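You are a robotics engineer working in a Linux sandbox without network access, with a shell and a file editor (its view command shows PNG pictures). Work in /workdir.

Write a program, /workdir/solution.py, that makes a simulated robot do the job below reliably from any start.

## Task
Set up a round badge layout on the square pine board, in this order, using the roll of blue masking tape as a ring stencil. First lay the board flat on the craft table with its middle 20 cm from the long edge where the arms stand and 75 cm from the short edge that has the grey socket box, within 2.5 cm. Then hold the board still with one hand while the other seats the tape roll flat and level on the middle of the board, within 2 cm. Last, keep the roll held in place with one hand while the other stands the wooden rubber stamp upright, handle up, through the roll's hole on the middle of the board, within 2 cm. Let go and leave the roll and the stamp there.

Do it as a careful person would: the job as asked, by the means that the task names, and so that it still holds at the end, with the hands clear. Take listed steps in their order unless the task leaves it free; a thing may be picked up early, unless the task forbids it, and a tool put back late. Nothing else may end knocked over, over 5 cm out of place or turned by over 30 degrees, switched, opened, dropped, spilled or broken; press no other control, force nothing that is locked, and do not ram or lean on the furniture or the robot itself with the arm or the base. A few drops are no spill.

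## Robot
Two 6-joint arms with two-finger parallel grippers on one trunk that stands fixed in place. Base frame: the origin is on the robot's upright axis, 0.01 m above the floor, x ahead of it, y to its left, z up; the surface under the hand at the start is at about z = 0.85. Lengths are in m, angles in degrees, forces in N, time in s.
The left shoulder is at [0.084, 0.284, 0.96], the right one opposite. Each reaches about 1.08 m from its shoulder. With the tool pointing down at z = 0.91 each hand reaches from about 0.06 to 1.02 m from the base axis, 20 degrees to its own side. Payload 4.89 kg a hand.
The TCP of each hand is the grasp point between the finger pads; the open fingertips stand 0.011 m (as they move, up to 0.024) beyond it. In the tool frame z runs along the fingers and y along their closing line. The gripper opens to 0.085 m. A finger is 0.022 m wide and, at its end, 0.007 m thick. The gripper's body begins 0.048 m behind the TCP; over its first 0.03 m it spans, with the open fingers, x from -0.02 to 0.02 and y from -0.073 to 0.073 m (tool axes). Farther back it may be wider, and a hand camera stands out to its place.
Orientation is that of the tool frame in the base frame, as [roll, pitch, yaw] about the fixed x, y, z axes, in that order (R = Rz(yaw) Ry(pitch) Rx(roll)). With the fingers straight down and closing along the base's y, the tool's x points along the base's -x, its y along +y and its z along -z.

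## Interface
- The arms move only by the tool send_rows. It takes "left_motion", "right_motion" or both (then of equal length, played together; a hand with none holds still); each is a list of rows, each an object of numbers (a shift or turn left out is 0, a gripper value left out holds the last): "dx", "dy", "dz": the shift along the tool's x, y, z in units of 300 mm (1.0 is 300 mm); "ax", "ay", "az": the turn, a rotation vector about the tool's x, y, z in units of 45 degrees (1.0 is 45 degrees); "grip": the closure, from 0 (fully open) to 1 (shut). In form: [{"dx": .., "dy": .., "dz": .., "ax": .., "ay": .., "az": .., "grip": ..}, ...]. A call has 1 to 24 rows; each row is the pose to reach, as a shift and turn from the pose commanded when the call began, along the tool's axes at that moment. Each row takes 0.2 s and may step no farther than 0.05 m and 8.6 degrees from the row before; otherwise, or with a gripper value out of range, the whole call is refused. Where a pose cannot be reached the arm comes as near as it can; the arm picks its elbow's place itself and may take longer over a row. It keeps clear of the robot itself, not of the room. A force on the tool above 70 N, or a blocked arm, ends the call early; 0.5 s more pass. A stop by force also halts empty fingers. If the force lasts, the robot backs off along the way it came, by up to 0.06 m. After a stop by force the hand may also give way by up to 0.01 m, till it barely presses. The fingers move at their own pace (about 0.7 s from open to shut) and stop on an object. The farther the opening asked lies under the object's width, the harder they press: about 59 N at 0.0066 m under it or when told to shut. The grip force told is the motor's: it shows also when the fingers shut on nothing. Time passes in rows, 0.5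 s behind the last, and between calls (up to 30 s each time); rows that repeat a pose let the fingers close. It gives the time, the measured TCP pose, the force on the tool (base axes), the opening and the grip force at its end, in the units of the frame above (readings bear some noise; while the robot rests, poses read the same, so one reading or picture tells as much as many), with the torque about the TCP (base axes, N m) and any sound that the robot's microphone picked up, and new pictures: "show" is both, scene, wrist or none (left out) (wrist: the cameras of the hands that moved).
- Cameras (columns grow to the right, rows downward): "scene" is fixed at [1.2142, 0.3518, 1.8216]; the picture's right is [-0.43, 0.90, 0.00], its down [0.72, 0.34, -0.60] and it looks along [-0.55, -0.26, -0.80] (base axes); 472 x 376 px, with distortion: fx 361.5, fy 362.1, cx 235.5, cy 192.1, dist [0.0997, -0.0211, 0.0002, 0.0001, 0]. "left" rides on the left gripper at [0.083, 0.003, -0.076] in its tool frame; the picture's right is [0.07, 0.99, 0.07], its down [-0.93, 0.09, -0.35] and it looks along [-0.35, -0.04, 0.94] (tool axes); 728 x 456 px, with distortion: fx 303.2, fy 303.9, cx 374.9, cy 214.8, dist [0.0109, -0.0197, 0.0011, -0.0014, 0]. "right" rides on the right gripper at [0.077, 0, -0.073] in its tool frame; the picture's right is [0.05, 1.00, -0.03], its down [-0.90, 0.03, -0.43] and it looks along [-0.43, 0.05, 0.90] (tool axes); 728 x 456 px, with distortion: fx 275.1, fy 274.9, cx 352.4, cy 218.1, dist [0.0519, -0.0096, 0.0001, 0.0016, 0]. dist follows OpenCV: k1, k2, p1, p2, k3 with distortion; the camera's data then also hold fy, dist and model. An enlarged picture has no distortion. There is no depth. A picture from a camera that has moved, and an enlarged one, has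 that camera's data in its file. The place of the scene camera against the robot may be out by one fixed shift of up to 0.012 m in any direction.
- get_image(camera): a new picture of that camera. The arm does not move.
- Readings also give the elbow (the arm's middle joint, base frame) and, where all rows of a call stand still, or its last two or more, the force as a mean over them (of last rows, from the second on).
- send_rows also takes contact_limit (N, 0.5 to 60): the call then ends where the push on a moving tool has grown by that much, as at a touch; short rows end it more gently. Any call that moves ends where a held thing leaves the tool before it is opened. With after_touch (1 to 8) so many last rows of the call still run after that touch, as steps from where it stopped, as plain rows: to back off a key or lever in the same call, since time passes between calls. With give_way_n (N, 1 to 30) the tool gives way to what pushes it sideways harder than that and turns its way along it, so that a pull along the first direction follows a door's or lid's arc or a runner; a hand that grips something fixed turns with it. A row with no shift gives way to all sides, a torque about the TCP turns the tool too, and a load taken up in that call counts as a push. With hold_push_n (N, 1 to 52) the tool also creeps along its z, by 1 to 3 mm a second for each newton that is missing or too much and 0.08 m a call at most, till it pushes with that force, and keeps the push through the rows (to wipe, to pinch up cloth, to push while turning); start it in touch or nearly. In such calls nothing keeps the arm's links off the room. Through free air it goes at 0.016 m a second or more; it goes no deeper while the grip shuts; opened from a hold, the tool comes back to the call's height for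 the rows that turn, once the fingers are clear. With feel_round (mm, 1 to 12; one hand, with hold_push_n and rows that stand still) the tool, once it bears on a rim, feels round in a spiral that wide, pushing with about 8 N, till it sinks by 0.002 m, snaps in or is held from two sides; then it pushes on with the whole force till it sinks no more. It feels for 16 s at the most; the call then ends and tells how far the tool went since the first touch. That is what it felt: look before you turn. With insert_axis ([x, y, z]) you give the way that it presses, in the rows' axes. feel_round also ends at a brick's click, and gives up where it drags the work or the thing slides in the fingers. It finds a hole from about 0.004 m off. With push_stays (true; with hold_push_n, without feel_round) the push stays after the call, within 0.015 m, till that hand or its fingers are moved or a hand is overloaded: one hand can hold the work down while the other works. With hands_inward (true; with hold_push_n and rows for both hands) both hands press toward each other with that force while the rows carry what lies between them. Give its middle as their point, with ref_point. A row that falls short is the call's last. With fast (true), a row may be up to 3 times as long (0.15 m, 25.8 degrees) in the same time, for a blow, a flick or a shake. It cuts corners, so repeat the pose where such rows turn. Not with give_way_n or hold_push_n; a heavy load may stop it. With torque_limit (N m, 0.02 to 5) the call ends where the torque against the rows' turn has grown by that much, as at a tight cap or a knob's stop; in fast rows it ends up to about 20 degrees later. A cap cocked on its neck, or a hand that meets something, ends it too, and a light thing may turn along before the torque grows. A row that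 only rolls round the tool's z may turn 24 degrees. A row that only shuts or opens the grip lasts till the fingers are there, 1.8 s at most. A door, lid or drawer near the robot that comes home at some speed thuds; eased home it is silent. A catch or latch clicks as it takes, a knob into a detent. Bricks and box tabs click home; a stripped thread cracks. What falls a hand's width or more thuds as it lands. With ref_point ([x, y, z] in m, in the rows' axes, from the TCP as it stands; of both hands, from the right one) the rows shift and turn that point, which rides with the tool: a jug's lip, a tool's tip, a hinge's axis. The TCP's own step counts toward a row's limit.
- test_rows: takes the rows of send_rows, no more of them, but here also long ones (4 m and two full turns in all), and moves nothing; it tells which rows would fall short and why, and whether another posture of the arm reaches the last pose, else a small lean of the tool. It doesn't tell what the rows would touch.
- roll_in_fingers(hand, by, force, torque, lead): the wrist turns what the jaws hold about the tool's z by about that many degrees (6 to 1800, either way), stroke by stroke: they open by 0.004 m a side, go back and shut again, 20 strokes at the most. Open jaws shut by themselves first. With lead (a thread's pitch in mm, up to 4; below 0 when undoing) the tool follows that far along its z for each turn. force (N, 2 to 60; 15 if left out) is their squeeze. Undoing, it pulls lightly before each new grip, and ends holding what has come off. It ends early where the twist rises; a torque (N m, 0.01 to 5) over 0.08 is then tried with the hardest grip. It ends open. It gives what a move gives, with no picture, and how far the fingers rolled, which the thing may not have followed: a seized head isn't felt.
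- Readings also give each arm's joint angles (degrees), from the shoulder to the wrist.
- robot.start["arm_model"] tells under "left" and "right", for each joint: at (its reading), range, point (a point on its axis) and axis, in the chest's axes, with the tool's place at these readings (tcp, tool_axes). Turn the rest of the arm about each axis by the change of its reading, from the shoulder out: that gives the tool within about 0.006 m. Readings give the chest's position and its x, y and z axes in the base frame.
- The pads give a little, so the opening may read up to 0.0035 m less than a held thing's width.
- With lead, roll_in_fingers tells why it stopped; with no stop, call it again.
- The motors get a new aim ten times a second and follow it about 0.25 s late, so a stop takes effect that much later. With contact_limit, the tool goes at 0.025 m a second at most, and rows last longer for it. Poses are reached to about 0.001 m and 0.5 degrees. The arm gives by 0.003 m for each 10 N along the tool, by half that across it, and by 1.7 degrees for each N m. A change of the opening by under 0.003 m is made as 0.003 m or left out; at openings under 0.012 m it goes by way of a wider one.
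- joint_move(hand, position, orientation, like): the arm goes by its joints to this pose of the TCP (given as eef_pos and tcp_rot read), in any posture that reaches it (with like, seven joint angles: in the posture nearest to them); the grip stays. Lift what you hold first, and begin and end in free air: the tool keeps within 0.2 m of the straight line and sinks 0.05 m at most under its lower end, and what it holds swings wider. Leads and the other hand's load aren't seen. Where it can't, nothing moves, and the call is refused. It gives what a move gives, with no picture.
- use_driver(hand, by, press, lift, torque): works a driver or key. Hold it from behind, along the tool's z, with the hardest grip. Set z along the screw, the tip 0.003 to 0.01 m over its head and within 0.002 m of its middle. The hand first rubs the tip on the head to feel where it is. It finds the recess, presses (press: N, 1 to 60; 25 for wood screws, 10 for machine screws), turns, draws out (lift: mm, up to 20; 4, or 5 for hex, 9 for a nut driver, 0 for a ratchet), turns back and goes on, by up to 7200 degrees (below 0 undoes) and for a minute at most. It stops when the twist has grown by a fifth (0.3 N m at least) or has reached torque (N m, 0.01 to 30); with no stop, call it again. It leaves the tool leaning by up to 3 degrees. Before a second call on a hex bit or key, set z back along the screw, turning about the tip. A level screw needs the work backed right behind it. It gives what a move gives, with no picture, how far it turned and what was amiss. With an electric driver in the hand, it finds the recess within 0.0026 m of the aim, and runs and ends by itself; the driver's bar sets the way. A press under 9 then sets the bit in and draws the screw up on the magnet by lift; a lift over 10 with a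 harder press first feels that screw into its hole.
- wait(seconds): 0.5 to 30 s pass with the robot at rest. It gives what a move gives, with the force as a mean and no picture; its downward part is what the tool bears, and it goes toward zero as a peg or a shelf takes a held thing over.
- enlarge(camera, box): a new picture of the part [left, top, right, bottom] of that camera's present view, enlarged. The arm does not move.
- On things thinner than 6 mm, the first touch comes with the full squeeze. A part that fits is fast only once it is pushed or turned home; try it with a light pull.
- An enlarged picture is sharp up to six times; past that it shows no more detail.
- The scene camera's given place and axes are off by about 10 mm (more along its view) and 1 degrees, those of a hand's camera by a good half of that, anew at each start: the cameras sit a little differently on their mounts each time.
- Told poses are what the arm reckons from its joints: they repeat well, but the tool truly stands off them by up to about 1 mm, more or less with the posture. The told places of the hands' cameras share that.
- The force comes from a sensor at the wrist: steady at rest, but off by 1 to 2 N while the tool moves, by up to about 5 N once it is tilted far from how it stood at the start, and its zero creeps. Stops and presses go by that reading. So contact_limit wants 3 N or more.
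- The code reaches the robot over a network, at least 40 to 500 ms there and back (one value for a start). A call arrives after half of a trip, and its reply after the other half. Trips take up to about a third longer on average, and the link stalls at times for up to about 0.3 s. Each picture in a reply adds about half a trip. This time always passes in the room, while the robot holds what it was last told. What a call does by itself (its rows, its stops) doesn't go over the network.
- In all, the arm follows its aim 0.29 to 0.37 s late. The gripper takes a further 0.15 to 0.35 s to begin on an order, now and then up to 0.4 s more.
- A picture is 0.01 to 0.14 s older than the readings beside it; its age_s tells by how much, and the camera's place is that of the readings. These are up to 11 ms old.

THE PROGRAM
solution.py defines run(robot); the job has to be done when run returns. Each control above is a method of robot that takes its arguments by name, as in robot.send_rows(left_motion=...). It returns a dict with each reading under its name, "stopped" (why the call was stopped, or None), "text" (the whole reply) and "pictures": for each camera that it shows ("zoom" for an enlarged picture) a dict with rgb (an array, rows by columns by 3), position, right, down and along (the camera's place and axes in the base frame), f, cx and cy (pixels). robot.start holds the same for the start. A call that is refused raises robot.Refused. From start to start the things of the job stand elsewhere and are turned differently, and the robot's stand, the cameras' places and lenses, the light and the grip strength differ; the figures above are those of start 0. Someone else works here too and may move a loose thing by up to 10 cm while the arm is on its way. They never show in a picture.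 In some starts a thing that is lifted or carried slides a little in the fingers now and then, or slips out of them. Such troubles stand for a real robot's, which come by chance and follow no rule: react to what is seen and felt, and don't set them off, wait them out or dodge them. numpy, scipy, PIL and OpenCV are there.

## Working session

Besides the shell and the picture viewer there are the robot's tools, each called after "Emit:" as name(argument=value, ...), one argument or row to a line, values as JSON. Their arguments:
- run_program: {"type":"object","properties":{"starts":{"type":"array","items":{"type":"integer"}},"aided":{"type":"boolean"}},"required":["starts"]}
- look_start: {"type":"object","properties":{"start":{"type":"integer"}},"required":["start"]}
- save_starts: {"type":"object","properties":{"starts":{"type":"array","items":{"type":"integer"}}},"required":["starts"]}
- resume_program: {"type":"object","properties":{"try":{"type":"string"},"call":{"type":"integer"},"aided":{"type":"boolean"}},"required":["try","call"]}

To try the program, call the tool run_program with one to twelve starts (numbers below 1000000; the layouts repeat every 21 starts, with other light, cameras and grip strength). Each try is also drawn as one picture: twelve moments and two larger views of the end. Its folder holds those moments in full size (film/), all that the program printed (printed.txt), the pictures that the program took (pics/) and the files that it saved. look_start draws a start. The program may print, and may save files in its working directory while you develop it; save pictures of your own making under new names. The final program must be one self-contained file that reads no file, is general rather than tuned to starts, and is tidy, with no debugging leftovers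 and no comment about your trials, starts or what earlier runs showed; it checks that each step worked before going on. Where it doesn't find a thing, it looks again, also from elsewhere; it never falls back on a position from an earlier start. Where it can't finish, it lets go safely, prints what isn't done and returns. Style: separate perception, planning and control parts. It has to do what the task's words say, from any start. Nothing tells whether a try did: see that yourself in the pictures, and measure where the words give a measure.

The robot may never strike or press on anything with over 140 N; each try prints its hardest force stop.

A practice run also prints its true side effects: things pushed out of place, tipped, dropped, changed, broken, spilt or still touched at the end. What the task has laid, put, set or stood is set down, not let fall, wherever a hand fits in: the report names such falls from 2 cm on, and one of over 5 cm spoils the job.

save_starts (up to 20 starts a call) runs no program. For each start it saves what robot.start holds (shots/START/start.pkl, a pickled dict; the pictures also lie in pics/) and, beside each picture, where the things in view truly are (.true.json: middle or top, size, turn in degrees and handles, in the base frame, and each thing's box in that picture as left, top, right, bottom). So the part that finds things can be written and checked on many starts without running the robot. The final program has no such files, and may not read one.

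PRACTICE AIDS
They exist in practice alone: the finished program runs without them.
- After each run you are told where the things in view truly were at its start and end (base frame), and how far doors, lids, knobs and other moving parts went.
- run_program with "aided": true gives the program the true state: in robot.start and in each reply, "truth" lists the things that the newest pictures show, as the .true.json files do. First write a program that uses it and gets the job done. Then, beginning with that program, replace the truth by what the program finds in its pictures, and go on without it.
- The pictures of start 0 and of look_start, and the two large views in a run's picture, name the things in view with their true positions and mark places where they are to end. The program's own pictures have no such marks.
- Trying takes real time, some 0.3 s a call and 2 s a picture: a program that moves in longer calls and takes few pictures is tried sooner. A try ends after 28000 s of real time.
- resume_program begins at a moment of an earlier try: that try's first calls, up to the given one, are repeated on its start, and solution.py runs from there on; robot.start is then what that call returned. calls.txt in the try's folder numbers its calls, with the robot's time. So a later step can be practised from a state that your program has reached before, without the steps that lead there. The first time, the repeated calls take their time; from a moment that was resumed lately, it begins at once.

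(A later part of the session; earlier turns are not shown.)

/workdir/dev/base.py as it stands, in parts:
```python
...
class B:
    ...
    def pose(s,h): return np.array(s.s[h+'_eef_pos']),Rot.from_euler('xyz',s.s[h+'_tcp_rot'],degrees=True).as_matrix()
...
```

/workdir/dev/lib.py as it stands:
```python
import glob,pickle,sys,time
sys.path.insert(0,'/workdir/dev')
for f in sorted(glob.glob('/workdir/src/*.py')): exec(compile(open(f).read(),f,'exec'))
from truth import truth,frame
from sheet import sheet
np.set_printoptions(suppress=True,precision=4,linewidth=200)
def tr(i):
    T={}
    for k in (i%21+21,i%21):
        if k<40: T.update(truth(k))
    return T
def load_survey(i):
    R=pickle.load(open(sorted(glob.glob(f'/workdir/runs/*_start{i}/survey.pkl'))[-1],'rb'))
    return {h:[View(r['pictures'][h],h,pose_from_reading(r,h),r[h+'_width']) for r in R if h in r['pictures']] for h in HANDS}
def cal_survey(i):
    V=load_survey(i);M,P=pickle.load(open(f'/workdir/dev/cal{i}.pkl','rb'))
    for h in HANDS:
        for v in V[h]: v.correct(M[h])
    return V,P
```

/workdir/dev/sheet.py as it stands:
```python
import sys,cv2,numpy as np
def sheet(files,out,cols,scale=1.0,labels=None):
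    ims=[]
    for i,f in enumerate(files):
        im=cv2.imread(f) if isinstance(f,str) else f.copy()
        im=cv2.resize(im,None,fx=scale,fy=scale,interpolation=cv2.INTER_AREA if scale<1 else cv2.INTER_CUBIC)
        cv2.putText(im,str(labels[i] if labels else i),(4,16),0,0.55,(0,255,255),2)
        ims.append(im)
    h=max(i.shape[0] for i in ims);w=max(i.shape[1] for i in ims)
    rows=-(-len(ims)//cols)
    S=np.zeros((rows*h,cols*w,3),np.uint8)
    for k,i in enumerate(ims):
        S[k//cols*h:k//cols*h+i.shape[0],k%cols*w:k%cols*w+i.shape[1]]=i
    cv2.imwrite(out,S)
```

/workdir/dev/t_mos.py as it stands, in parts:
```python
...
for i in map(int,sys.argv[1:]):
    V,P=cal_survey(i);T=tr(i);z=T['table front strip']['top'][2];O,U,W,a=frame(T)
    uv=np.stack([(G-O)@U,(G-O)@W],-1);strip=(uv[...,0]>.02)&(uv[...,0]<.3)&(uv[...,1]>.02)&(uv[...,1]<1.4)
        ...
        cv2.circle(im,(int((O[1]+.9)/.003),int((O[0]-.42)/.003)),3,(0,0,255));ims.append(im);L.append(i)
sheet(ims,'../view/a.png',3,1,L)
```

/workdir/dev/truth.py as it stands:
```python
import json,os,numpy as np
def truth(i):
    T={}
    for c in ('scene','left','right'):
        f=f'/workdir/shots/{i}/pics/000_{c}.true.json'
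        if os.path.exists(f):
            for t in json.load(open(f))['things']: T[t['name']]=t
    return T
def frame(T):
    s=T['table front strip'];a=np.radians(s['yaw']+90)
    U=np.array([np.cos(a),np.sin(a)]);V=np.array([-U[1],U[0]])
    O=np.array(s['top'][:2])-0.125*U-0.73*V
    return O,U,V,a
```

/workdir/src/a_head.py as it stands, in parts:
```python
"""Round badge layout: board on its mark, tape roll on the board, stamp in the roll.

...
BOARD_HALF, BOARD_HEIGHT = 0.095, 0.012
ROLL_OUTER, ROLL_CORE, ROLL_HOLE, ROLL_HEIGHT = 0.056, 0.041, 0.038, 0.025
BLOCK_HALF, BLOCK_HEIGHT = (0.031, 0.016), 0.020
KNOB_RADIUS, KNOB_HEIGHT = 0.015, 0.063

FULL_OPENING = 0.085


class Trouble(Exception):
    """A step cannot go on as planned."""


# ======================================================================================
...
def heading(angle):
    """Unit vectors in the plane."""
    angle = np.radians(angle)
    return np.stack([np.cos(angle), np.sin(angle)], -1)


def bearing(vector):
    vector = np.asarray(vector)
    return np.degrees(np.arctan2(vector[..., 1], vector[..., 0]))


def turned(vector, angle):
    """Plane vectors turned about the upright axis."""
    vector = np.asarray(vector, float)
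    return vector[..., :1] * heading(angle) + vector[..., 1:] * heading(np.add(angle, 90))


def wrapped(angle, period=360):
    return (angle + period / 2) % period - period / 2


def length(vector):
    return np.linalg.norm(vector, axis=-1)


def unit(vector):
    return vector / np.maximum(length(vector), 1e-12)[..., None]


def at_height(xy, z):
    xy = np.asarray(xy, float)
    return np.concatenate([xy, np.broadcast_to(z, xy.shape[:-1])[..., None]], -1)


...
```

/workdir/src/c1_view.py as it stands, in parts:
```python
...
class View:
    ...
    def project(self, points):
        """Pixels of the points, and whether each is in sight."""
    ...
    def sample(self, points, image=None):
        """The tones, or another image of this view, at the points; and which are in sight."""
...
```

View /workdir/view/a.png

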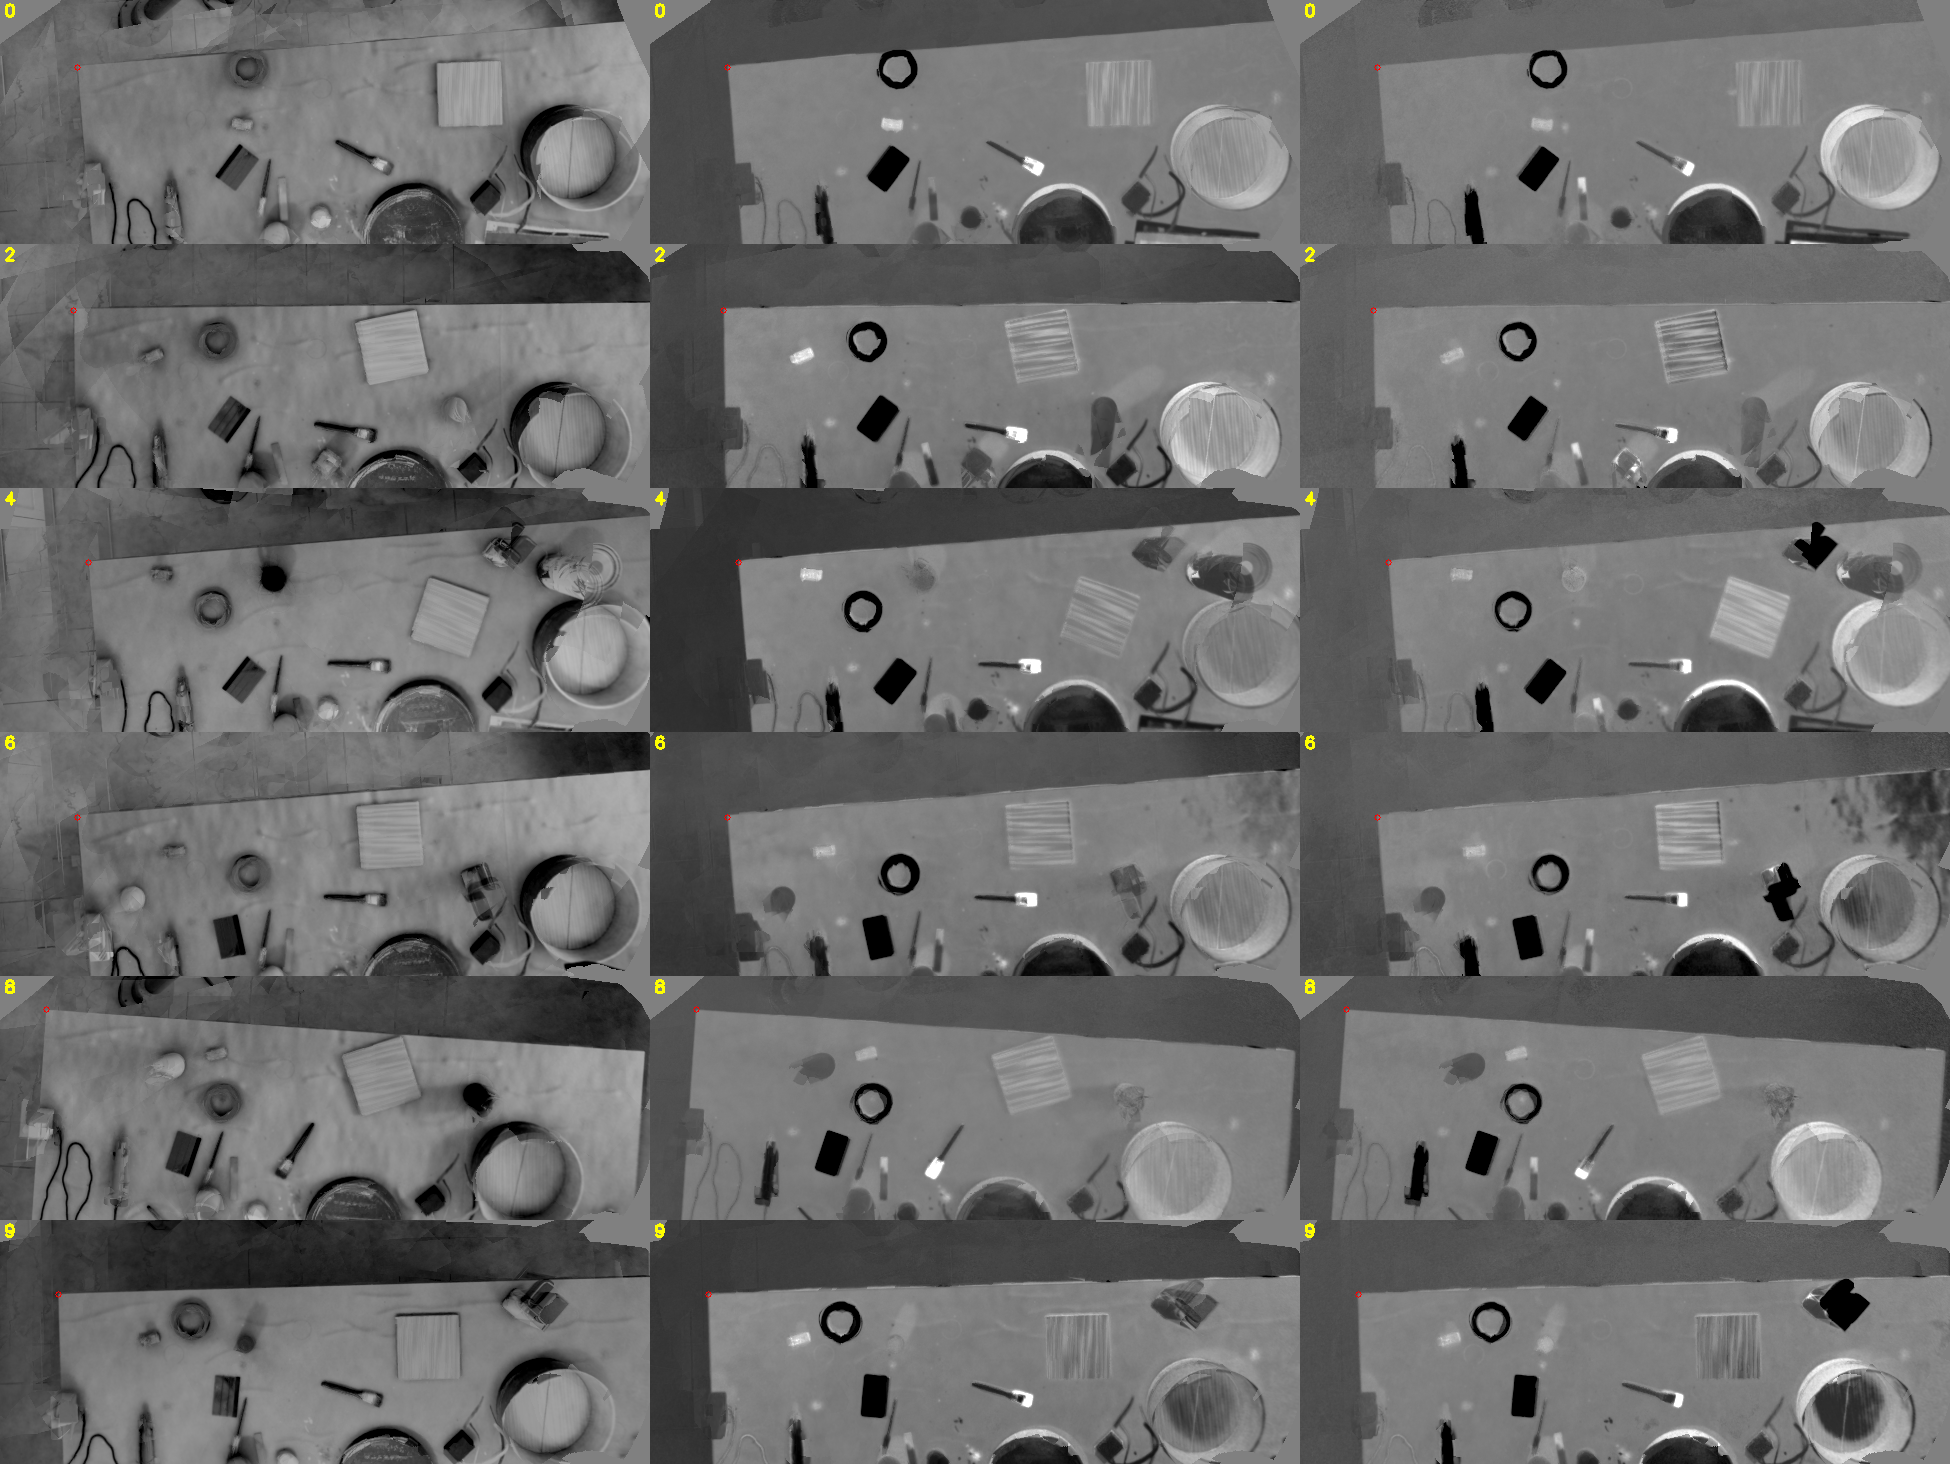

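```bash
cd /workdir
cat > src/c2_table.py <<'E'
def plane_grid(low, high, cell):
    return np.stack(np.meshgrid(np.arange(low[0], high[0], cell),
                                np.arange(low[1], high[1], cell), indexing="ij"), -1)


def balance(view, paper):
    """Make the tones zero on the table's paper, given points that mostly lie on it."""
    tones, seen = view.sample(paper)
    if seen.sum() > 30:
        view.tones -= np.median(tones[seen], 0)


def mosaic(views, grid, z):
    """The median tones on a level plane, zero where no view shows it."""
    layers, sights = [], []
    for view in views:
        tones, seen = view.sample(at_height(grid, z))
        seen &= length(grid - view.place[:2]) < 1.5 * (view.place[2] - z)
        layers.append(np.where(seen[..., None], tones, np.inf))
        sights.append(seen)
    layers, count = np.sort(layers, 0), np.sum(sights, 0)[None, ..., None]
    middle = sum(np.take_along_axis(layers, index // 2, 0) for index in (count - 1, count)) / 2
    return np.where(count > 0, middle, 0)[0].astype(np.float32), count[0, ..., 0] > 0


@dataclass
class Table:
    """The top, from the corner between the near long edge and the short edge on the right."""
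    corner: np.ndarray
    yaw: float
    z: float

    def local(self, xy):
        """Distances from the long edge and from the short edge."""
        return turned(xy - self.corner, -self.yaw)

    def place(self, local):
        return self.corner + turned(local, self.yaw)


def find_table(views, features):
    """The top's height from the features on it, its edges from where the paper ends."""
    levels = np.arange(0.78, 0.94, 0.0005)
    z = levels[np.exp(-0.5 * ((features[:, 2] - levels[:, None]) / 0.002) ** 2).sum(1).argmax()]
    under_hands = np.array([view.pose[:2] for view in views])
    middle = plane_grid(np.percentile(under_hands, [45, 0], 0).diagonal(), under_hands.max(0), 0.01)
    for view in views:
        balance(view, at_height(middle, z))
    cell = 0.003
    grid = plane_grid(*WORKSPACE, cell)
    tones, seen = mosaic(views, grid, z)
    slope = np.stack(np.gradient(cv2.GaussianBlur(np.clip(tones[..., 1], -0.2, 0), (0, 0), 1)), -1)
    edge = (length(slope) > 0.008) & ndimage.binary_erosion(seen, iterations=4)

    def strongest_line(angle, among):
        offset = grid[among] @ heading(angle)
        votes = np.bincount(np.round((offset + 2) / 0.001).astype(int),
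                            slope[among] @ heading(angle), 4000)
        votes = ndimage.gaussian_filter1d(votes, 2.5)
        return votes.max(), votes.argmax() * 0.001 - 2

    yaw = max(np.arange(-20, 20, 0.1), key=lambda angle: strongest_line(angle, edge)[0])
    long_votes, long_edge = strongest_line(yaw, edge)
    depth = grid @ heading(yaw) - long_edge
    short_votes, short_edge = strongest_line(yaw + 90, edge & (depth > 0) & (depth < 0.28))
    if long_votes < 2 or short_votes < 0.5:
        return None
    return Table(turned([long_edge, short_edge], yaw), yaw, z)


def shows_socket_box(views, table):
    """Whether something grey of a socket box's width stands on the table's short edge."""
    band = table.place(plane_grid((0.02, 0.008), (0.6, 0.024), 0.004))
    grey = (mosaic(views, band, table.z)[0][..., 1] < -0.1).mean(1) > 0.7
    return ndimage.binary_erosion(grey, np.ones(15)).any()


def unlike_paper(view):
    """The pixels that show something else than the paper, in light or shade."""
    bright, yellow, red = cv2.split(cv2.GaussianBlur(view.tones, (0, 0), 1.0))
    glare = cv2.dilate(view.rgb.max(2), np.ones((5, 5))) > 250
    tinted = (yellow < -0.06) | (yellow > 0.18) | (np.abs(red) > np.where(glare, 0.2, 0.065))
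    odd = (tinted | (bright < -0.85)).astype(np.uint8)
    odd = cv2.morphologyEx(odd, cv2.MORPH_OPEN, np.ones((3, 3)))
    odd = cv2.morphologyEx(odd, cv2.MORPH_CLOSE, cv2.getStructuringElement(cv2.MORPH_ELLIPSE, (11, 11)))
    return cv2.dilate(odd, np.ones((3, 3)))


def carve_clutter(views, table):
    """Cells (x, y, layer) above the table through which hardly any view sees the paper."""
    grid = plane_grid(*WORKSPACE, MAP_CELL)
    masks = [unlike_paper(view) for view in views]
    over_table = (table.local(grid) > (0.005, 0.005)).all(-1)
    layers, open_to_doubt = [np.zeros_like(over_table)], over_table
    for height in MAP_HEIGHTS:
        cells = at_height(grid[open_to_doubt], table.z + height)
        sights, clear = np.zeros((2, len(cells)))
        for view, mask in zip(views, masks):
            odd, seen = view.sample(cells, mask)
            spread = height / max(view.place[2] - table.z - height, 1e-3)
            behind = table.local(cells[:, :2] + spread * (cells[:, :2] - view.place[:2]))
            seen &= ((behind > 0) & (behind < (0.75, 1.75))).all(1)
            sights += seen
            clear += seen & (odd == 0)
        layer = np.zeros_like(over_table)
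        layer[open_to_doubt] = (clear <= 0.18 * sights) & ((sights >= 3) | layers[-1][open_to_doubt])
        layers.append(layer)
        open_to_doubt = ndimage.binary_dilation(layer, iterations=8)
    solid = np.stack(layers[1:], -1)
    labels, _ = ndimage.label(solid, np.ones((3, 3, 3)))
    return solid & (np.bincount(labels.ravel()) > 24)[labels]


E
python3 - <<'E'
s=open('src/a_head.py').read()
s=s.replace("FULL_OPENING = 0.085\n","""FULL_OPENING = 0.085

# The part of the room that is mapped, and the map's cells.
WORKSPACE = np.array([[0.40, -0.95], [1.20, 0.95]])
MAP_CELL, MAP_LAYER = 0.005, 0.01
MAP_HEIGHTS = np.arange(0.005, 0.26, MAP_LAYER)
""")
open('src/a_head.py','w').write(s)
E
cd dev; cat > t_hull.py <<'E'
from lib import *
ims=[];L=[]
for i in map(int,sys.argv[1:]):
    V,P=cal_survey(i);T=tr(i);z=T['table front strip']['top'][2];O,U,W,a=frame(T)
    views=V['left']+V['right'];t=time.time()
    tb=find_table(views,P[P[:,1]<-.05]);t1=time.time()
    S=carve_clutter(views,tb);t2=time.time()
    print(i,round((tb.z-z)*1000,1),((tb.corner-O)*1000).round(),round(tb.yaw-np.degrees(a),1),(tb.local(np.array(T['table front strip']['top'][:2]))*1000).round(1),shows_socket_box(views,tb),round(t1-t,1),round(t2-t1,1))
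    H=(S*(MAP_HEIGHTS+.005)).max(-1)
    im=cv2.applyColorMap((H/.26*255).astype('u1'),cv2.COLORMAP_TURBO);im[H==0]=255
    im=cv2.resize(im,None,fx=1.6,fy=1.6,interpolation=0)
    for n,q in T.items():
        if 'foot_top_z' in q and q['foot_top_z'][1]-z>.05:
            c=((np.array(q['centre'][:2])-WORKSPACE[0])/MAP_CELL).round().astype(int)
            if c[0]<H.shape[0]: cv2.putText(im,f"{(q['foot_top_z'][1]-z)*100:.0f}/{H[c[0]-1:c[0]+2,c[1]-1:c[1]+2].max()*100:.0f}",(int(c[1]*1.6)+12,int(c[0]*1.6)+(10 if 'cap' in n or 'lid' in n else 0)),0,.35,(0,0,0))
    ims.append(im);L.append(i)
sheet(ims,'../view/a.png',3,1,L)
E
python3 t_hull.py 0 1 2 3 4 5 6 7 8 9 10 11
```

```text
0 -0.5 [-8. -1.] -0.4 [128.4 731.1] True 0.6 0.7
1 -1.0 [-5. -2.] 0.2 [132.4 731.5] True 0.6 0.7
2 1.5 [-12.   0.] -0.4 [131.5 730.3] True 0.6 0.8
3 0.5 [ 4. -1.] 0.5 [127.3 729.7] True 0.6 0.8
4 1.0 [-10.  -1.] -0.4 [130.  731.1] True 0.6 0.8
5 -0.0 [ 1. -4.] 0.6 [131.6 732.1] True 0.6 0.6
6 1.5 [-14.  -1.] -0.5 [132.2 731. ] True 0.6 0.9
7 0.5 [ 1. -3.] 0.5 [130.2 731.7] True 0.6 0.7
8 0.5 [-3. -2.] 0.1 [129.2 731.5] True 0.6 0.7
9 -0.0 [-11.  -2.] -0.4 [130.9 732.2] True 0.6 0.7
10 -0.0 [-3. -0.] 0.0 [127.6 730.5] True 0.6 0.7
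11 -0.5 [-7. -2.] -0.3 [128.6 732.3] True 0.6 0.7
```

View /workdir/view/a.png

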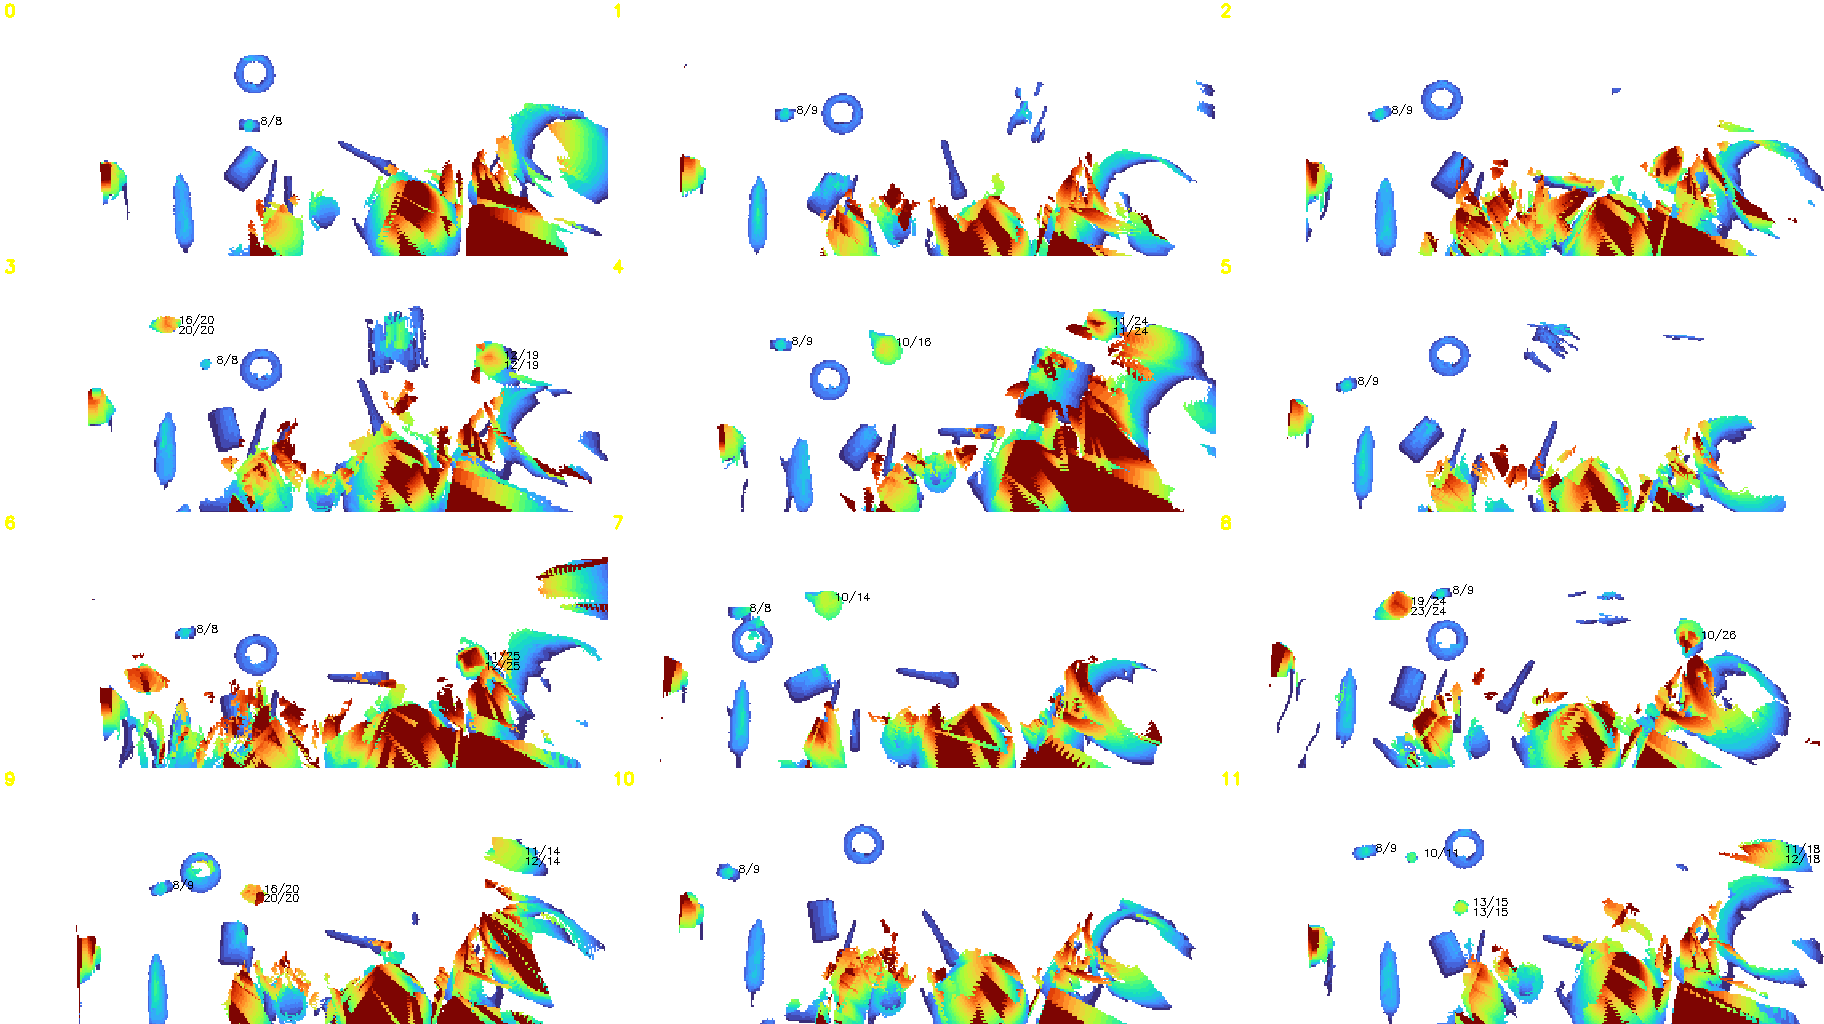

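```bash
cd /workdir
cat > src/c3_things.py <<'E'
def circle(radius, z, count=48):
    """Points of a level circle and its tangents, anticlockwise from above."""
    angles = np.arange(count) * 360 / count
    return at_height(radius * heading(angles), z), at_height(heading(angles + 90), 0)


def segment(start, end, count):
    points = np.linspace(start, end, count + 2)[1:-1]
    return points, np.broadcast_to(unit(np.subtract(end, start)), points.shape)


def joined(curves):
    return tuple(np.vstack(part) for part in zip(*curves))


@dataclass
class Thing:
    """A thing's pose. Each kind tells how it differs from its ground and how it is outlined."""
    foot: np.ndarray
    axes: np.ndarray
    scale: float = 1.0
    support: float = 0.0

    @classmethod
    def standing(cls, xy, z, yaw, scale=1.0):
        return cls(at_height(xy, z), Rotation.from_euler("z", yaw, degrees=True).as_matrix(), scale)

    @property
    def xy(self):
        return self.foot[:2]

    @property
    def yaw(self):
        return bearing(self.axes[:2, 0])

    def world(self, local):
        return self.foot + self.scale * np.asarray(local) @ self.axes.T

    def contour(self, view):
        """Points of the outline in this view and their outward normals, across the sight."""
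        points, tangents = self.outline((view.place - self.foot) @ self.axes / self.scale)
        points = self.world(points)
        return points, unit(np.cross(points - view.place, tangents @ self.axes.T))


class Board(Thing):
    name = "board"
    signal, contrast, least_support = np.float32([1, 0, 0]), 0.1, 0.7
    yaws, radius = np.arange(0, 90, 2.5), BOARD_HALF * 2 ** 0.5
    corners = radius * heading(np.arange(45, 450, 90))

    @staticmethod
    def slices(xy):
        return [(BOARD_HEIGHT, np.abs(xy).max(-1) < BOARD_HALF)]

    def outline(self, eye):
        corners = at_height(self.corners, BOARD_HEIGHT)
        return joined(segment(start, end, 20) for start, end in zip(corners, corners[1:]))

    @staticmethod
    def own_distance(local):
        return box_distance(local, (BOARD_HALF, BOARD_HALF), BOARD_HEIGHT)


class Roll(Thing):
    name = "tape roll"
    signal, contrast, least_support = np.float32([0, -1, 0]), 0.35, 0.7
    yaws, radius = [0], ROLL_OUTER

    @staticmethod
    def slices(xy):
        return [(ROLL_HEIGHT, (length(xy) > ROLL_CORE) & (length(xy) < ROLL_OUTER))]

    def outline(self, eye):
        outer, tangents = circle(ROLL_OUTER, ROLL_HEIGHT)
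        outer[outer[:, :2] @ eye[:2] > ROLL_OUTER ** 2, 2] = 0
        return joined([(outer, tangents), (circle(ROLL_CORE, ROLL_HEIGHT)[0], -tangents)])

    @staticmethod
    def own_distance(local):
        off_wall = length(local[..., :2]) - (ROLL_OUTER + ROLL_HOLE) / 2
        section = np.stack([off_wall, np.zeros_like(off_wall), local[..., 2]], -1)
        return box_distance(section, ((ROLL_OUTER - ROLL_HOLE) / 2, 1), ROLL_HEIGHT)


class Stamp(Thing):
    name = "stamp"
    signal, contrast, least_support = np.float32([0.05, 0.9, 0.4]), 0.07, 0.55
    yaws, radius = np.arange(0, 180, 7.5), np.hypot(*BLOCK_HALF)
    knob = np.array([0, 0, KNOB_HEIGHT])

    @staticmethod
    def slices(xy):
        return [(0.7 * BLOCK_HEIGHT, (np.abs(xy) < np.add(BLOCK_HALF, 0.001)).all(-1)),
                (KNOB_HEIGHT, length(xy) < KNOB_RADIUS)]

    def outline(self, eye):
        half = np.array([*BLOCK_HALF, BLOCK_HEIGHT / 2 - 0.002])
        middle = np.array([0, 0, BLOCK_HEIGHT / 2 + 0.001])
        faces = np.vstack([np.eye(3), -np.eye(3)])
        shown = faces @ (eye - middle) > np.tile(half, 2)
        edges = []
        for front, back in product(faces[shown], faces[~shown]):
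            along = np.cross(front, back) * half
            if along.any():
                edge = middle + (front + back) * half
                edges.append(segment(edge - along, edge + along, int(length(along) / 0.002)))
        block, block_tangents = joined(edges)
        sight = unit(self.knob - eye)
        side = unit(np.cross(sight, [1, 0.1, 0]))
        frame = np.array([side, np.cross(side, sight), sight])
        knob, knob_tangents = (part @ frame for part in circle(KNOB_RADIUS, 0, 36))
        points = np.vstack([block, knob + self.knob])
        tangents = np.vstack([block_tangents, knob_tangents])
        # Keep the points beside which the eye looks past the stamp.
        beside = points + 0.003 * unit(np.cross(points - eye, tangents))
        ray = beside[:, None] + np.arange(-0.08, 0.08, 0.004)[:, None] * unit(beside - eye)[:, None]
        free = self.own_distance(ray).min(1) > 0
        return points[free], tangents[free]

    @classmethod
    def own_distance(cls, local):
        girth = np.interp(local[..., 2], [0, 0.001, 0.038, KNOB_HEIGHT, KNOB_HEIGHT + 0.001],
                          [-1, 0.009, 0.007, KNOB_RADIUS, -1])
        return np.minimum.reduce([box_distance(local, BLOCK_HALF, BLOCK_HEIGHT),
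                                  length(local[..., :2]) - girth,
                                  length(local - cls.knob) - KNOB_RADIUS])


def box_distance(local, half, height):
    """The signed distance from a box that stands on the origin."""
    beyond = np.abs(local - [0, 0, height / 2]) - [*half, height / 2]
    return length(np.maximum(beyond, 0)) + np.minimum(beyond.max(-1), 0)


def distance_to(thing, points):
    return thing.scale * thing.own_distance((points - thing.foot) @ thing.axes / thing.scale)


def edge_flux(kind, views, grid, z):
    """An image whose sum over a region tells how much of its border is an edge of this kind."""
    total, count = np.zeros((2,) + grid.shape[:2], np.float32), np.zeros(grid.shape[:2], np.float32)
    for view in views:
        signal, seen = view.sample(at_height(grid, z), view.tones @ kind.signal)
        seen &= length(grid - view.place[:2]) < 1.5 * (view.place[2] - z)
        seen = cv2.erode(seen.astype(np.uint8), np.ones((3, 3)))
        slope = np.array(np.gradient(cv2.GaussianBlur(signal, (0, 0), 1)))
        total += seen * slope / np.sqrt((slope ** 2).sum(0) + (0.4 * kind.contrast) ** 2)
        count += seen
    total /= np.maximum(count, max(1, len(views) / 6))
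    return -(np.gradient(total[0], axis=0) + np.gradient(total[1], axis=1))


def likely_places(kind, views, low, high, z, cell=0.002):
    """The few poses in a region at which the pictures show most of the thing's outline."""
    grid = plane_grid(low, high, cell)
    reach = cell * np.ceil(kind.radius / cell + 1)
    patch = plane_grid((-reach, -reach), (reach + cell / 2,) * 2, cell)
    fluxes = [edge_flux(kind, views, grid, z + height) for height, _ in kind.slices(patch)]
    scores = np.ones((len(kind.yaws),) + grid.shape[:2], np.float32)
    for score, yaw in zip(scores, kind.yaws):
        for flux, (_, shape) in zip(fluxes, kind.slices(turned(patch, -yaw))):
            match = cv2.filter2D(flux, -1, shape.astype(np.float32), borderType=cv2.BORDER_CONSTANT)
            score *= np.maximum(match, 0)
    best = scores.max(0)
    peaks = np.argwhere((best == ndimage.maximum_filter(best, 11)) & (best > 0.4 * best.max()))
    peaks = sorted(map(tuple, peaks), key=lambda peak: -best[peak])[:4]
    return [kind.standing(grid[peak], z, kind.yaws[scores.argmax(0)[peak]]) for peak in peaks]


def measure_edges(thing, view, reach):
    """For each outline point in sight: the offset of the strongest edge near it, and its step."""
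    points, normals = thing.contour(view)
    pixel = length(thing.foot - view.place) / view.focal[0]
    blur = max(reach / 6, 0.7 * pixel)
    offsets = np.arange(-reach - 2 * blur, reach + 2.25 * blur, blur / 2)
    tones, seen = view.sample(points[:, None] + offsets[:, None] * normals[:, None])
    seen = seen.all(1)
    fall = -ndimage.gaussian_filter1d(tones[seen] @ thing.signal, 2, axis=1, order=1, mode="nearest")
    fall *= 5 * np.hypot(1, 1.3 * pixel / blur)
    peak = fall[:, 4:-4].argmax(1) + 4
    before, top, after = (fall[np.arange(len(peak)), peak + shift] for shift in (-1, 0, 1))
    fine = np.clip((after - before) / np.maximum(4 * top - 2 * before - 2 * after, 1e-9), -1, 1)
    return points[seen], normals[seen], offsets[peak] + fine * blur / 2, top, seen.mean()


def fit_outline(thing, views):
    """Shift, turn and scale the thing on its ground till its outline lies on the edges."""
    for reach in (0.006, 0.005, 0.003, 0.003):
        found = [measure_edges(thing, view, reach) for view in views]
        points, normals, offsets, steps = (np.concatenate(part) for part in list(zip(*found))[:4])
        if sum(edges[4] for edges in found) < 0.45:
            return replace(thing, support=0.0)
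        arms = points - thing.foot
        slopes = np.c_[normals[:, :2], np.cross(arms, normals)[:, 2], (arms * normals).sum(1)]
        trust = np.clip(steps / thing.contrast - 0.4, 0, 1)
        stiffness = np.diag([0.01, 0.01, 1e-5, 0.005])
        pull = stiffness @ [0, 0, 0, 1 - thing.scale]
        change = np.zeros(4)
        for spread in np.geomspace(reach, 0.0007, 6):
            weighted = slopes.T * trust / (1 + ((offsets - slopes @ change) / spread) ** 2)
            change = np.linalg.solve(weighted @ slopes + stiffness, weighted @ offsets + pull)
        on_edge = (np.abs(offsets - slopes @ change) < 0.0015) & (steps > thing.contrast)
        thing = replace(thing, foot=thing.foot + [*change[:2], 0], scale=thing.scale * (1 + change[3]),
                        axes=Rotation.from_rotvec([0, 0, change[2]]).as_matrix() @ thing.axes,
                        support=on_edge.mean())
    return thing if abs(thing.scale - 1) < 0.12 else replace(thing, support=0.0)


def find_thing(kind, views, low, high, z):
    """The thing of this kind that stands at height z in the region, or None."""
    fits = []
    for guess in likely_places(kind, views, low, high, z):
        steep = [view for view in views
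                 if length(view.place[:2] - guess.xy) < 1.3 * (view.place[2] - z)]
        if steep:
            fits.append(fit_outline(guess, steep))
    best = max(fits, key=lambda thing: thing.support, default=None)
    return best if best and best.support >= kind.least_support else None


E
cd dev; cat > t_find.py <<'E'
from lib import *
N={Board:'square pine plaque',Roll:'masking tape',Stamp:'rubber stamp'}
def err(q,t):
    if q is None: return 'None'
    e=(q.xy-t['centre'][:2])*1000
    return f"{e[0]:.1f},{e[1]:.1f} {0 if isinstance(q,Roll) else wrapped(q.yaw-t['yaw'],90 if isinstance(q,Board) else 180):.1f}d s{q.scale:.3f} q{q.support:.2f}"
if __name__=='__main__':
  for i in map(int,sys.argv[1:]):
    V,P=cal_survey(i);T=tr(i);z=T['table front strip']['top'][2]
    views=V['left']+V['right']
    tb=find_table(views,P[P[:,1]<-.05]);s=f'{i}:'
    for k,n in N.items():
        t=time.time();q=find_thing(k,views,*WORKSPACE,tb.z);t=time.time()-t
        c=np.array(T[n]['centre'][:2])
        single=[find_thing(k,[v],c-.25,c+.25,tb.z) for v in views if length(v.place[:2]-c)<.3]
        good=[x for x in single if x and length(x.xy-c)<.005]
        s+=f" | {err(q,T[n])} n{len(likely_places(k,views,*WORKSPACE,tb.z))} [{len(good)}/{len(single)} minq {min([x.support for x in good]+[1]):.2f} bad {[err(x,T[n]) for x in single if x and length(x.xy-c)>=.005]}]"
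    print(s)
E
time python3 t_find.py 0 1 2 3 4 5 6 7 8 9 10 11
```

```text
0: | -1.0,-0.8 -0.0d s0.993 q0.97 n4 [5/5 minq 1.00 bad []] | -0.6,-1.0 0.0d s1.003 q0.95 n1 [7/7 minq 0.99 bad []] | -0.4,-0.0 0.3d s0.990 q0.58 n1 [6/7 minq 0.58 bad []]
1: | -0.2,0.4 -0.5d s0.997 q0.92 n4 [4/5 minq 0.97 bad []] | -0.1,-0.6 0.0d s1.002 q0.94 n1 [6/6 minq 0.89 bad []] | 0.8,-0.9 -0.3d s0.982 q0.57 n4 [3/5 minq 0.64 bad []]
2: | -0.5,0.8 -0.4d s0.994 q0.82 n4 [4/8 minq 1.00 bad []] | -0.9,0.2 0.0d s0.999 q0.93 n1 [6/7 minq 0.85 bad []] | -0.6,1.8 0.3d s1.002 q0.64 n2 [5/7 minq 0.57 bad []]
3: | -0.5,0.0 0.5d s0.991 q0.70 n4 [6/8 minq 0.93 bad []] | 0.0,0.7 0.0d s0.993 q0.94 n1 [6/6 minq 0.91 bad []] | 0.7,1.6 0.3d s0.983 q0.62 n1 [3/5 minq 0.66 bad []]
4: | -0.5,-0.6 0.2d s0.995 q0.88 n4 [6/6 minq 0.83 bad []] | -0.9,-0.9 0.0d s1.001 q0.98 n1 [6/6 minq 0.95 bad []] | -0.4,0.1 1.3d s0.977 q0.66 n2 [3/6 minq 0.85 bad []]
5: | -0.2,-1.5 0.3d s0.996 q0.79 n4 [5/6 minq 0.86 bad []] | -0.0,-0.8 0.0d s1.001 q0.96 n1 [6/7 minq 0.93 bad []] | 0.5,-0.5 0.8d s0.995 q0.67 n1 [4/5 minq 0.82 bad []]
6: | None n4 [5/8 minq 0.98 bad ['2.4,4.6 0.2d s0.983 q1.00']] | -0.2,-0.6 0.0d s0.992 q0.79 n1 [5/5 minq 0.93 bad []] | None n1 [3/4 minq 0.59 bad []]
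7: | -0.4,0.9 -0.3d s0.995 q0.72 n4 [4/8 minq 1.00 bad []] | 0.3,-0.3 0.0d s1.000 q0.98 n1 [5/7 minq 0.84 bad []] | 1.2,0.1 0.0d s0.988 q0.61 n1 [5/6 minq 0.63 bad []]
8: | -1.0,0.2 -0.3d s0.995 q0.77 n4 [5/8 minq 0.88 bad ['17.7,6.5 -0.2d s1.000 q0.72']] | -0.6,0.0 0.0d s0.997 q0.84 n1 [7/7 minq 0.97 bad []] | 0.1,0.0 -0.7d s0.987 q0.67 n1 [5/6 minq 0.66 bad []]
9: | None n4 [4/4 minq 0.97 bad []] | -0.5,-0.4 0.0d s0.999 q0.83 n1 [5/6 minq 0.73 bad []] | 1.0,-0.4 -1.2d s0.976 q0.69 n1 [5/8 minq 0.59 bad []]
10: | -0.8,-0.6 -0.1d s0.996 q0.89 n4 [5/5 minq 0.99 bad []] | -0.6,0.1 0.0d s1.002 q1.00 n1 [7/7 minq 0.93 bad []] | 0.6,-0.2 0.8d s0.993 q0.66 n1 [5/6 minq 0.65 bad []]
11: | 0.7,-0.7 -0.0d s0.993 q0.95 n4 [4/5 minq 0.97 bad []] | 0.7,-0.6 0.0d s1.000 q1.00 n1 [6/7 minq 0.93 bad []] | 0.9,-0.5 -0.2d s0.988 q0.79 n1 [4/4 minq 0.81 bad []]
real	1m53.395s
user	1m51.395s
sys	0m4.047s
```

```bash
cd /workdir/dev; cat >> lib.py <<'E'
def overlay(q,v,half=None,size=260):
    c=v.project(q.world([0,0,.03 if isinstance(q,Stamp) else .01]))[0]
    half=half or (q.radius+.025)*v.focal[0]/length(q.foot-v.place)*1.2
    k=size/2/half;M=np.array([[k,0,size/2-k*c[0]],[0,k,size/2-k*c[1]]],float)
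    im=v.rgb[...,::-1].copy();im[v.hidden>0,0]=120
    im=cv2.warpAffine(im,M,(size,size),flags=cv2.INTER_CUBIC)
    p,n,o,s,_=measure_edges(q,v,.003)
    for a,oo,ss in zip(v.project(p)[0]@M[:,:2]+M[:,2],o,s):
        cv2.circle(im,tuple(a.round().astype(int)),1,(0,0,255) if ss<q.contrast else (0,255,0) if abs(oo)<.0015 else (255,0,255),-1)
    return im
E
python3 - <<'E'
from lib import *
ims=[];L=[]
for i in (0,1,6):
    V,P=cal_survey(i);T=tr(i);views=V['left']+V['right'];tb=find_table(views,P[P[:,1]<-.05])
    t=T['rubber stamp'];q=Stamp.standing(t['centre'][:2],tb.z,t['yaw'])
    for v in sorted(views,key=lambda v:length(v.place[:2]-q.xy))[:4]: ims.append(overlay(q,v));L.append(i)
    t=T['square pine plaque'];q=Board.standing(t['centre'][:2],tb.z,t['yaw'])
    for v in sorted(views,key=lambda v:length(v.place[:2]-q.xy))[1:7:2]: ims.append(overlay(q,v));L.append(i)
sheet(ims,'../view/a.png',7,1,L)
E
```

```text
(no output)
```

View /workdir/view/a.png

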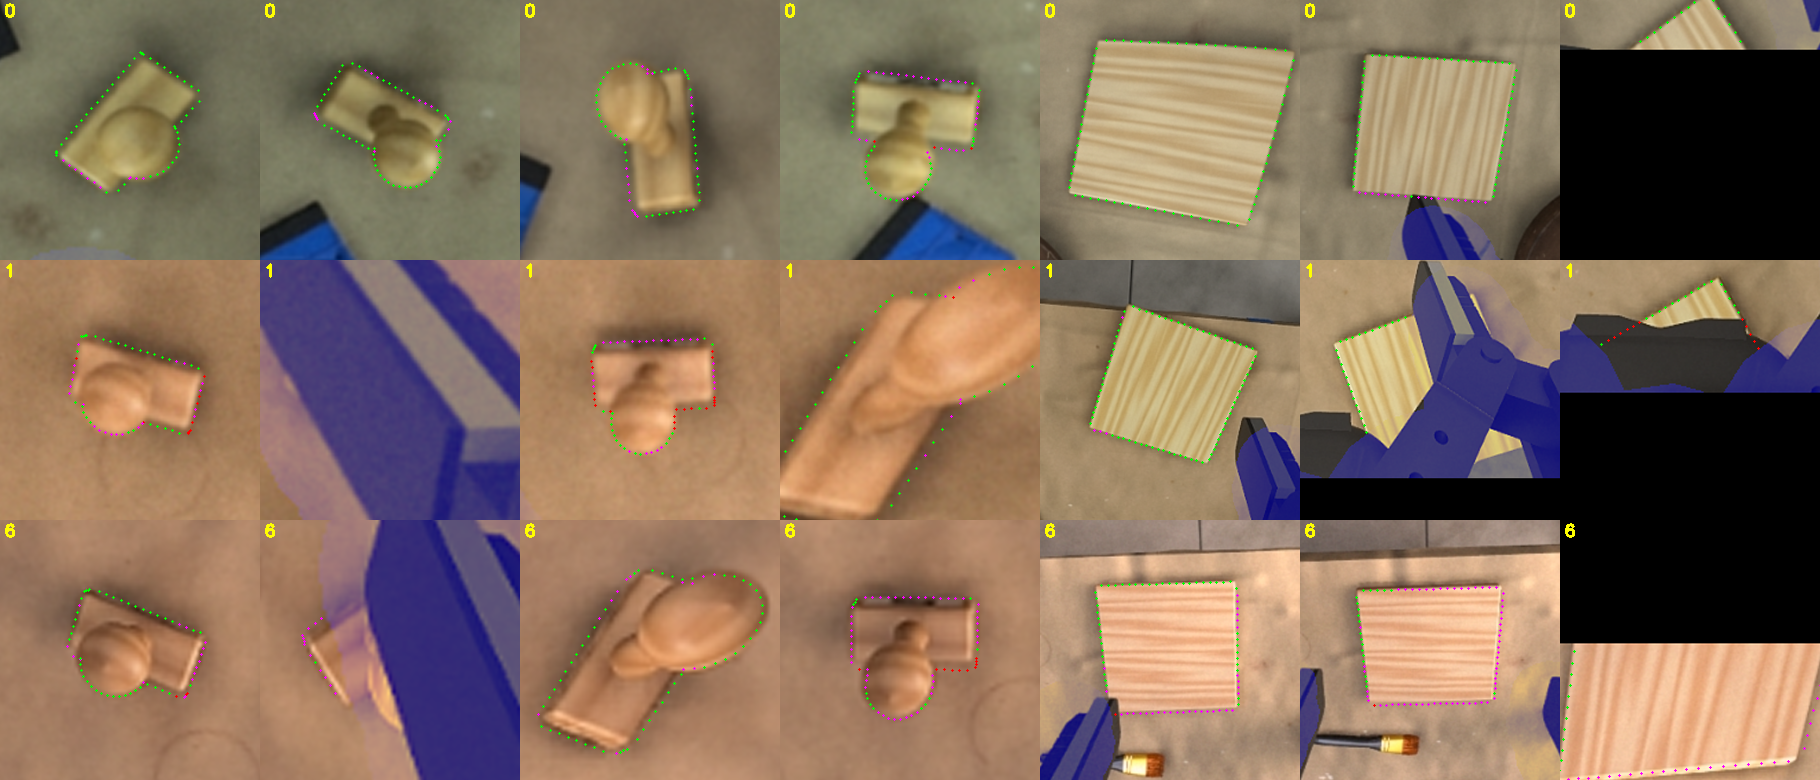

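Emit:
save_starts(
  starts=[40,41,42,43,44,45,46,47,48,49,50,51,52,53,54,55,56,57,58,59],
)

```text
shots/40: start.pkl, pics/000_scene.true.json, pics/000_right.true.json, pics/000_left.true.json
shots/41: start.pkl, pics/000_scene.true.json, pics/000_right.true.json, pics/000_left.true.json
shots/42: start.pkl, pics/000_scene.true.json, pics/000_right.true.json, pics/000_left.true.json
shots/43: start.pkl, pics/000_scene.true.json, pics/000_right.true.json, pics/000_left.true.json
shots/44: start.pkl, pics/000_scene.true.json, pics/000_right.true.json, pics/000_left.true.json
shots/45: start.pkl, pics/000_scene.true.json, pics/000_right.true.json, pics/000_left.true.json
shots/46: start.pkl, pics/000_scene.true.json, pics/000_right.true.json, pics/000_left.true.json
shots/47: start.pkl, pics/000_scene.true.json, pics/000_right.true.json, pics/000_left.true.json
shots/48: start.pkl, pics/000_scene.true.json, pics/000_right.true.json, pics/000_left.true.json
shots/49: start.pkl, pics/000_scene.true.json, pics/000_right.true.json, pics/000_left.true.json
shots/50: start.pkl, pics/000_scene.true.json, pics/000_right.true.json, pics/000_left.true.json
shots/51: start.pkl, pics/000_scene.true.json, pics/000_right.true.json, pics/000_left.true.json
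shots/52: start.pkl, pics/000_scene.true.json, pics/000_right.true.json, pics/000_left.true.json
shots/53: start.pkl, pics/000_scene.true.json, pics/000_right.true.json, pics/000_left.true.json
shots/54: start.pkl, pics/000_scene.true.json, pics/000_right.true.json, pics/000_left.true.json
shots/55: start.pkl, pics/000_scene.true.json, pics/000_right.true.json, pics/000_left.true.json
shots/56: start.pkl, pics/000_scene.true.json, pics/000_right.true.json, pics/000_left.true.json
shots/57: start.pkl, pics/000_scene.true.json, pics/000_right.true.json, pics/000_left.true.json
shots/58: start.pkl, pics/000_scene.true.json, pics/000_right.true.json, pics/000_left.true.json
shots/59: start.pkl, pics/000_scene.true.json, pics/000_right.true.json, pics/000_left.true.json
```

Emit:
save_starts(
  starts=[60,61,62,63,64,65,66,67,68,69,70,71,72,73,74,75,76,77,78,79],
)

```text
shots/60: start.pkl, pics/000_scene.true.json, pics/000_right.true.json, pics/000_left.true.json
shots/61: start.pkl, 
shots/62: start.pkl, pics/000_scene.true.json, pics/000_right.true.json, pics/000_left.true.json
shots/63: start.pkl, 
shots/64: start.pkl, 
shots/65: start.pkl, pics/000_scene.true.json, pics/000_right.true.json, pics/000_left.true.json
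shots/66: start.pkl, pics/000_scene.true.json, pics/000_right.true.json, pics/000_left.true.json
shots/67: start.pkl, pics/000_scene.true.json, pics/000_right.true.json, pics/000_left.true.json
shots/68: start.pkl, pics/000_scene.true.json, pics/000_right.true.json, pics/000_left.true.json
shots/69: start.pkl, pics/000_scene.true.json, pics/000_right.true.json, pics/000_left.true.json
shots/70: start.pkl, pics/000_scene.true.json, pics/000_right.true.json, pics/000_left.true.json
shots/71: start.pkl, pics/000_scene.true.json, pics/000_right.true.json, pics/000_left.true.json
shots/72: start.pkl, pics/000_scene.true.json, pics/000_right.true.json, pics/000_left.true.json
shots/73: start.pkl, pics/000_scene.true.json, pics/000_right.true.json, pics/000_left.true.json
shots/74: start.pkl, pics/000_scene.true.json, pics/000_right.true.json, pics/000_left.true.json
shots/75: start.pkl, pics/000_scene.true.json, pics/000_right.true.json, pics/000_left.true.json
shots/76: start.pkl, pics/000_scene.true.json, pics/000_right.true.json, pics/000_left.true.json
shots/77: start.pkl, pics/000_scene.true.json, pics/000_right.true.json, pics/000_left.true.json
shots/78: start.pkl, pics/000_scene.true.json, pics/000_right.true.json, pics/000_left.true.json
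shots/79: start.pkl, pics/000_scene.true.json, pics/000_right.true.json, pics/000_left.true.json
```

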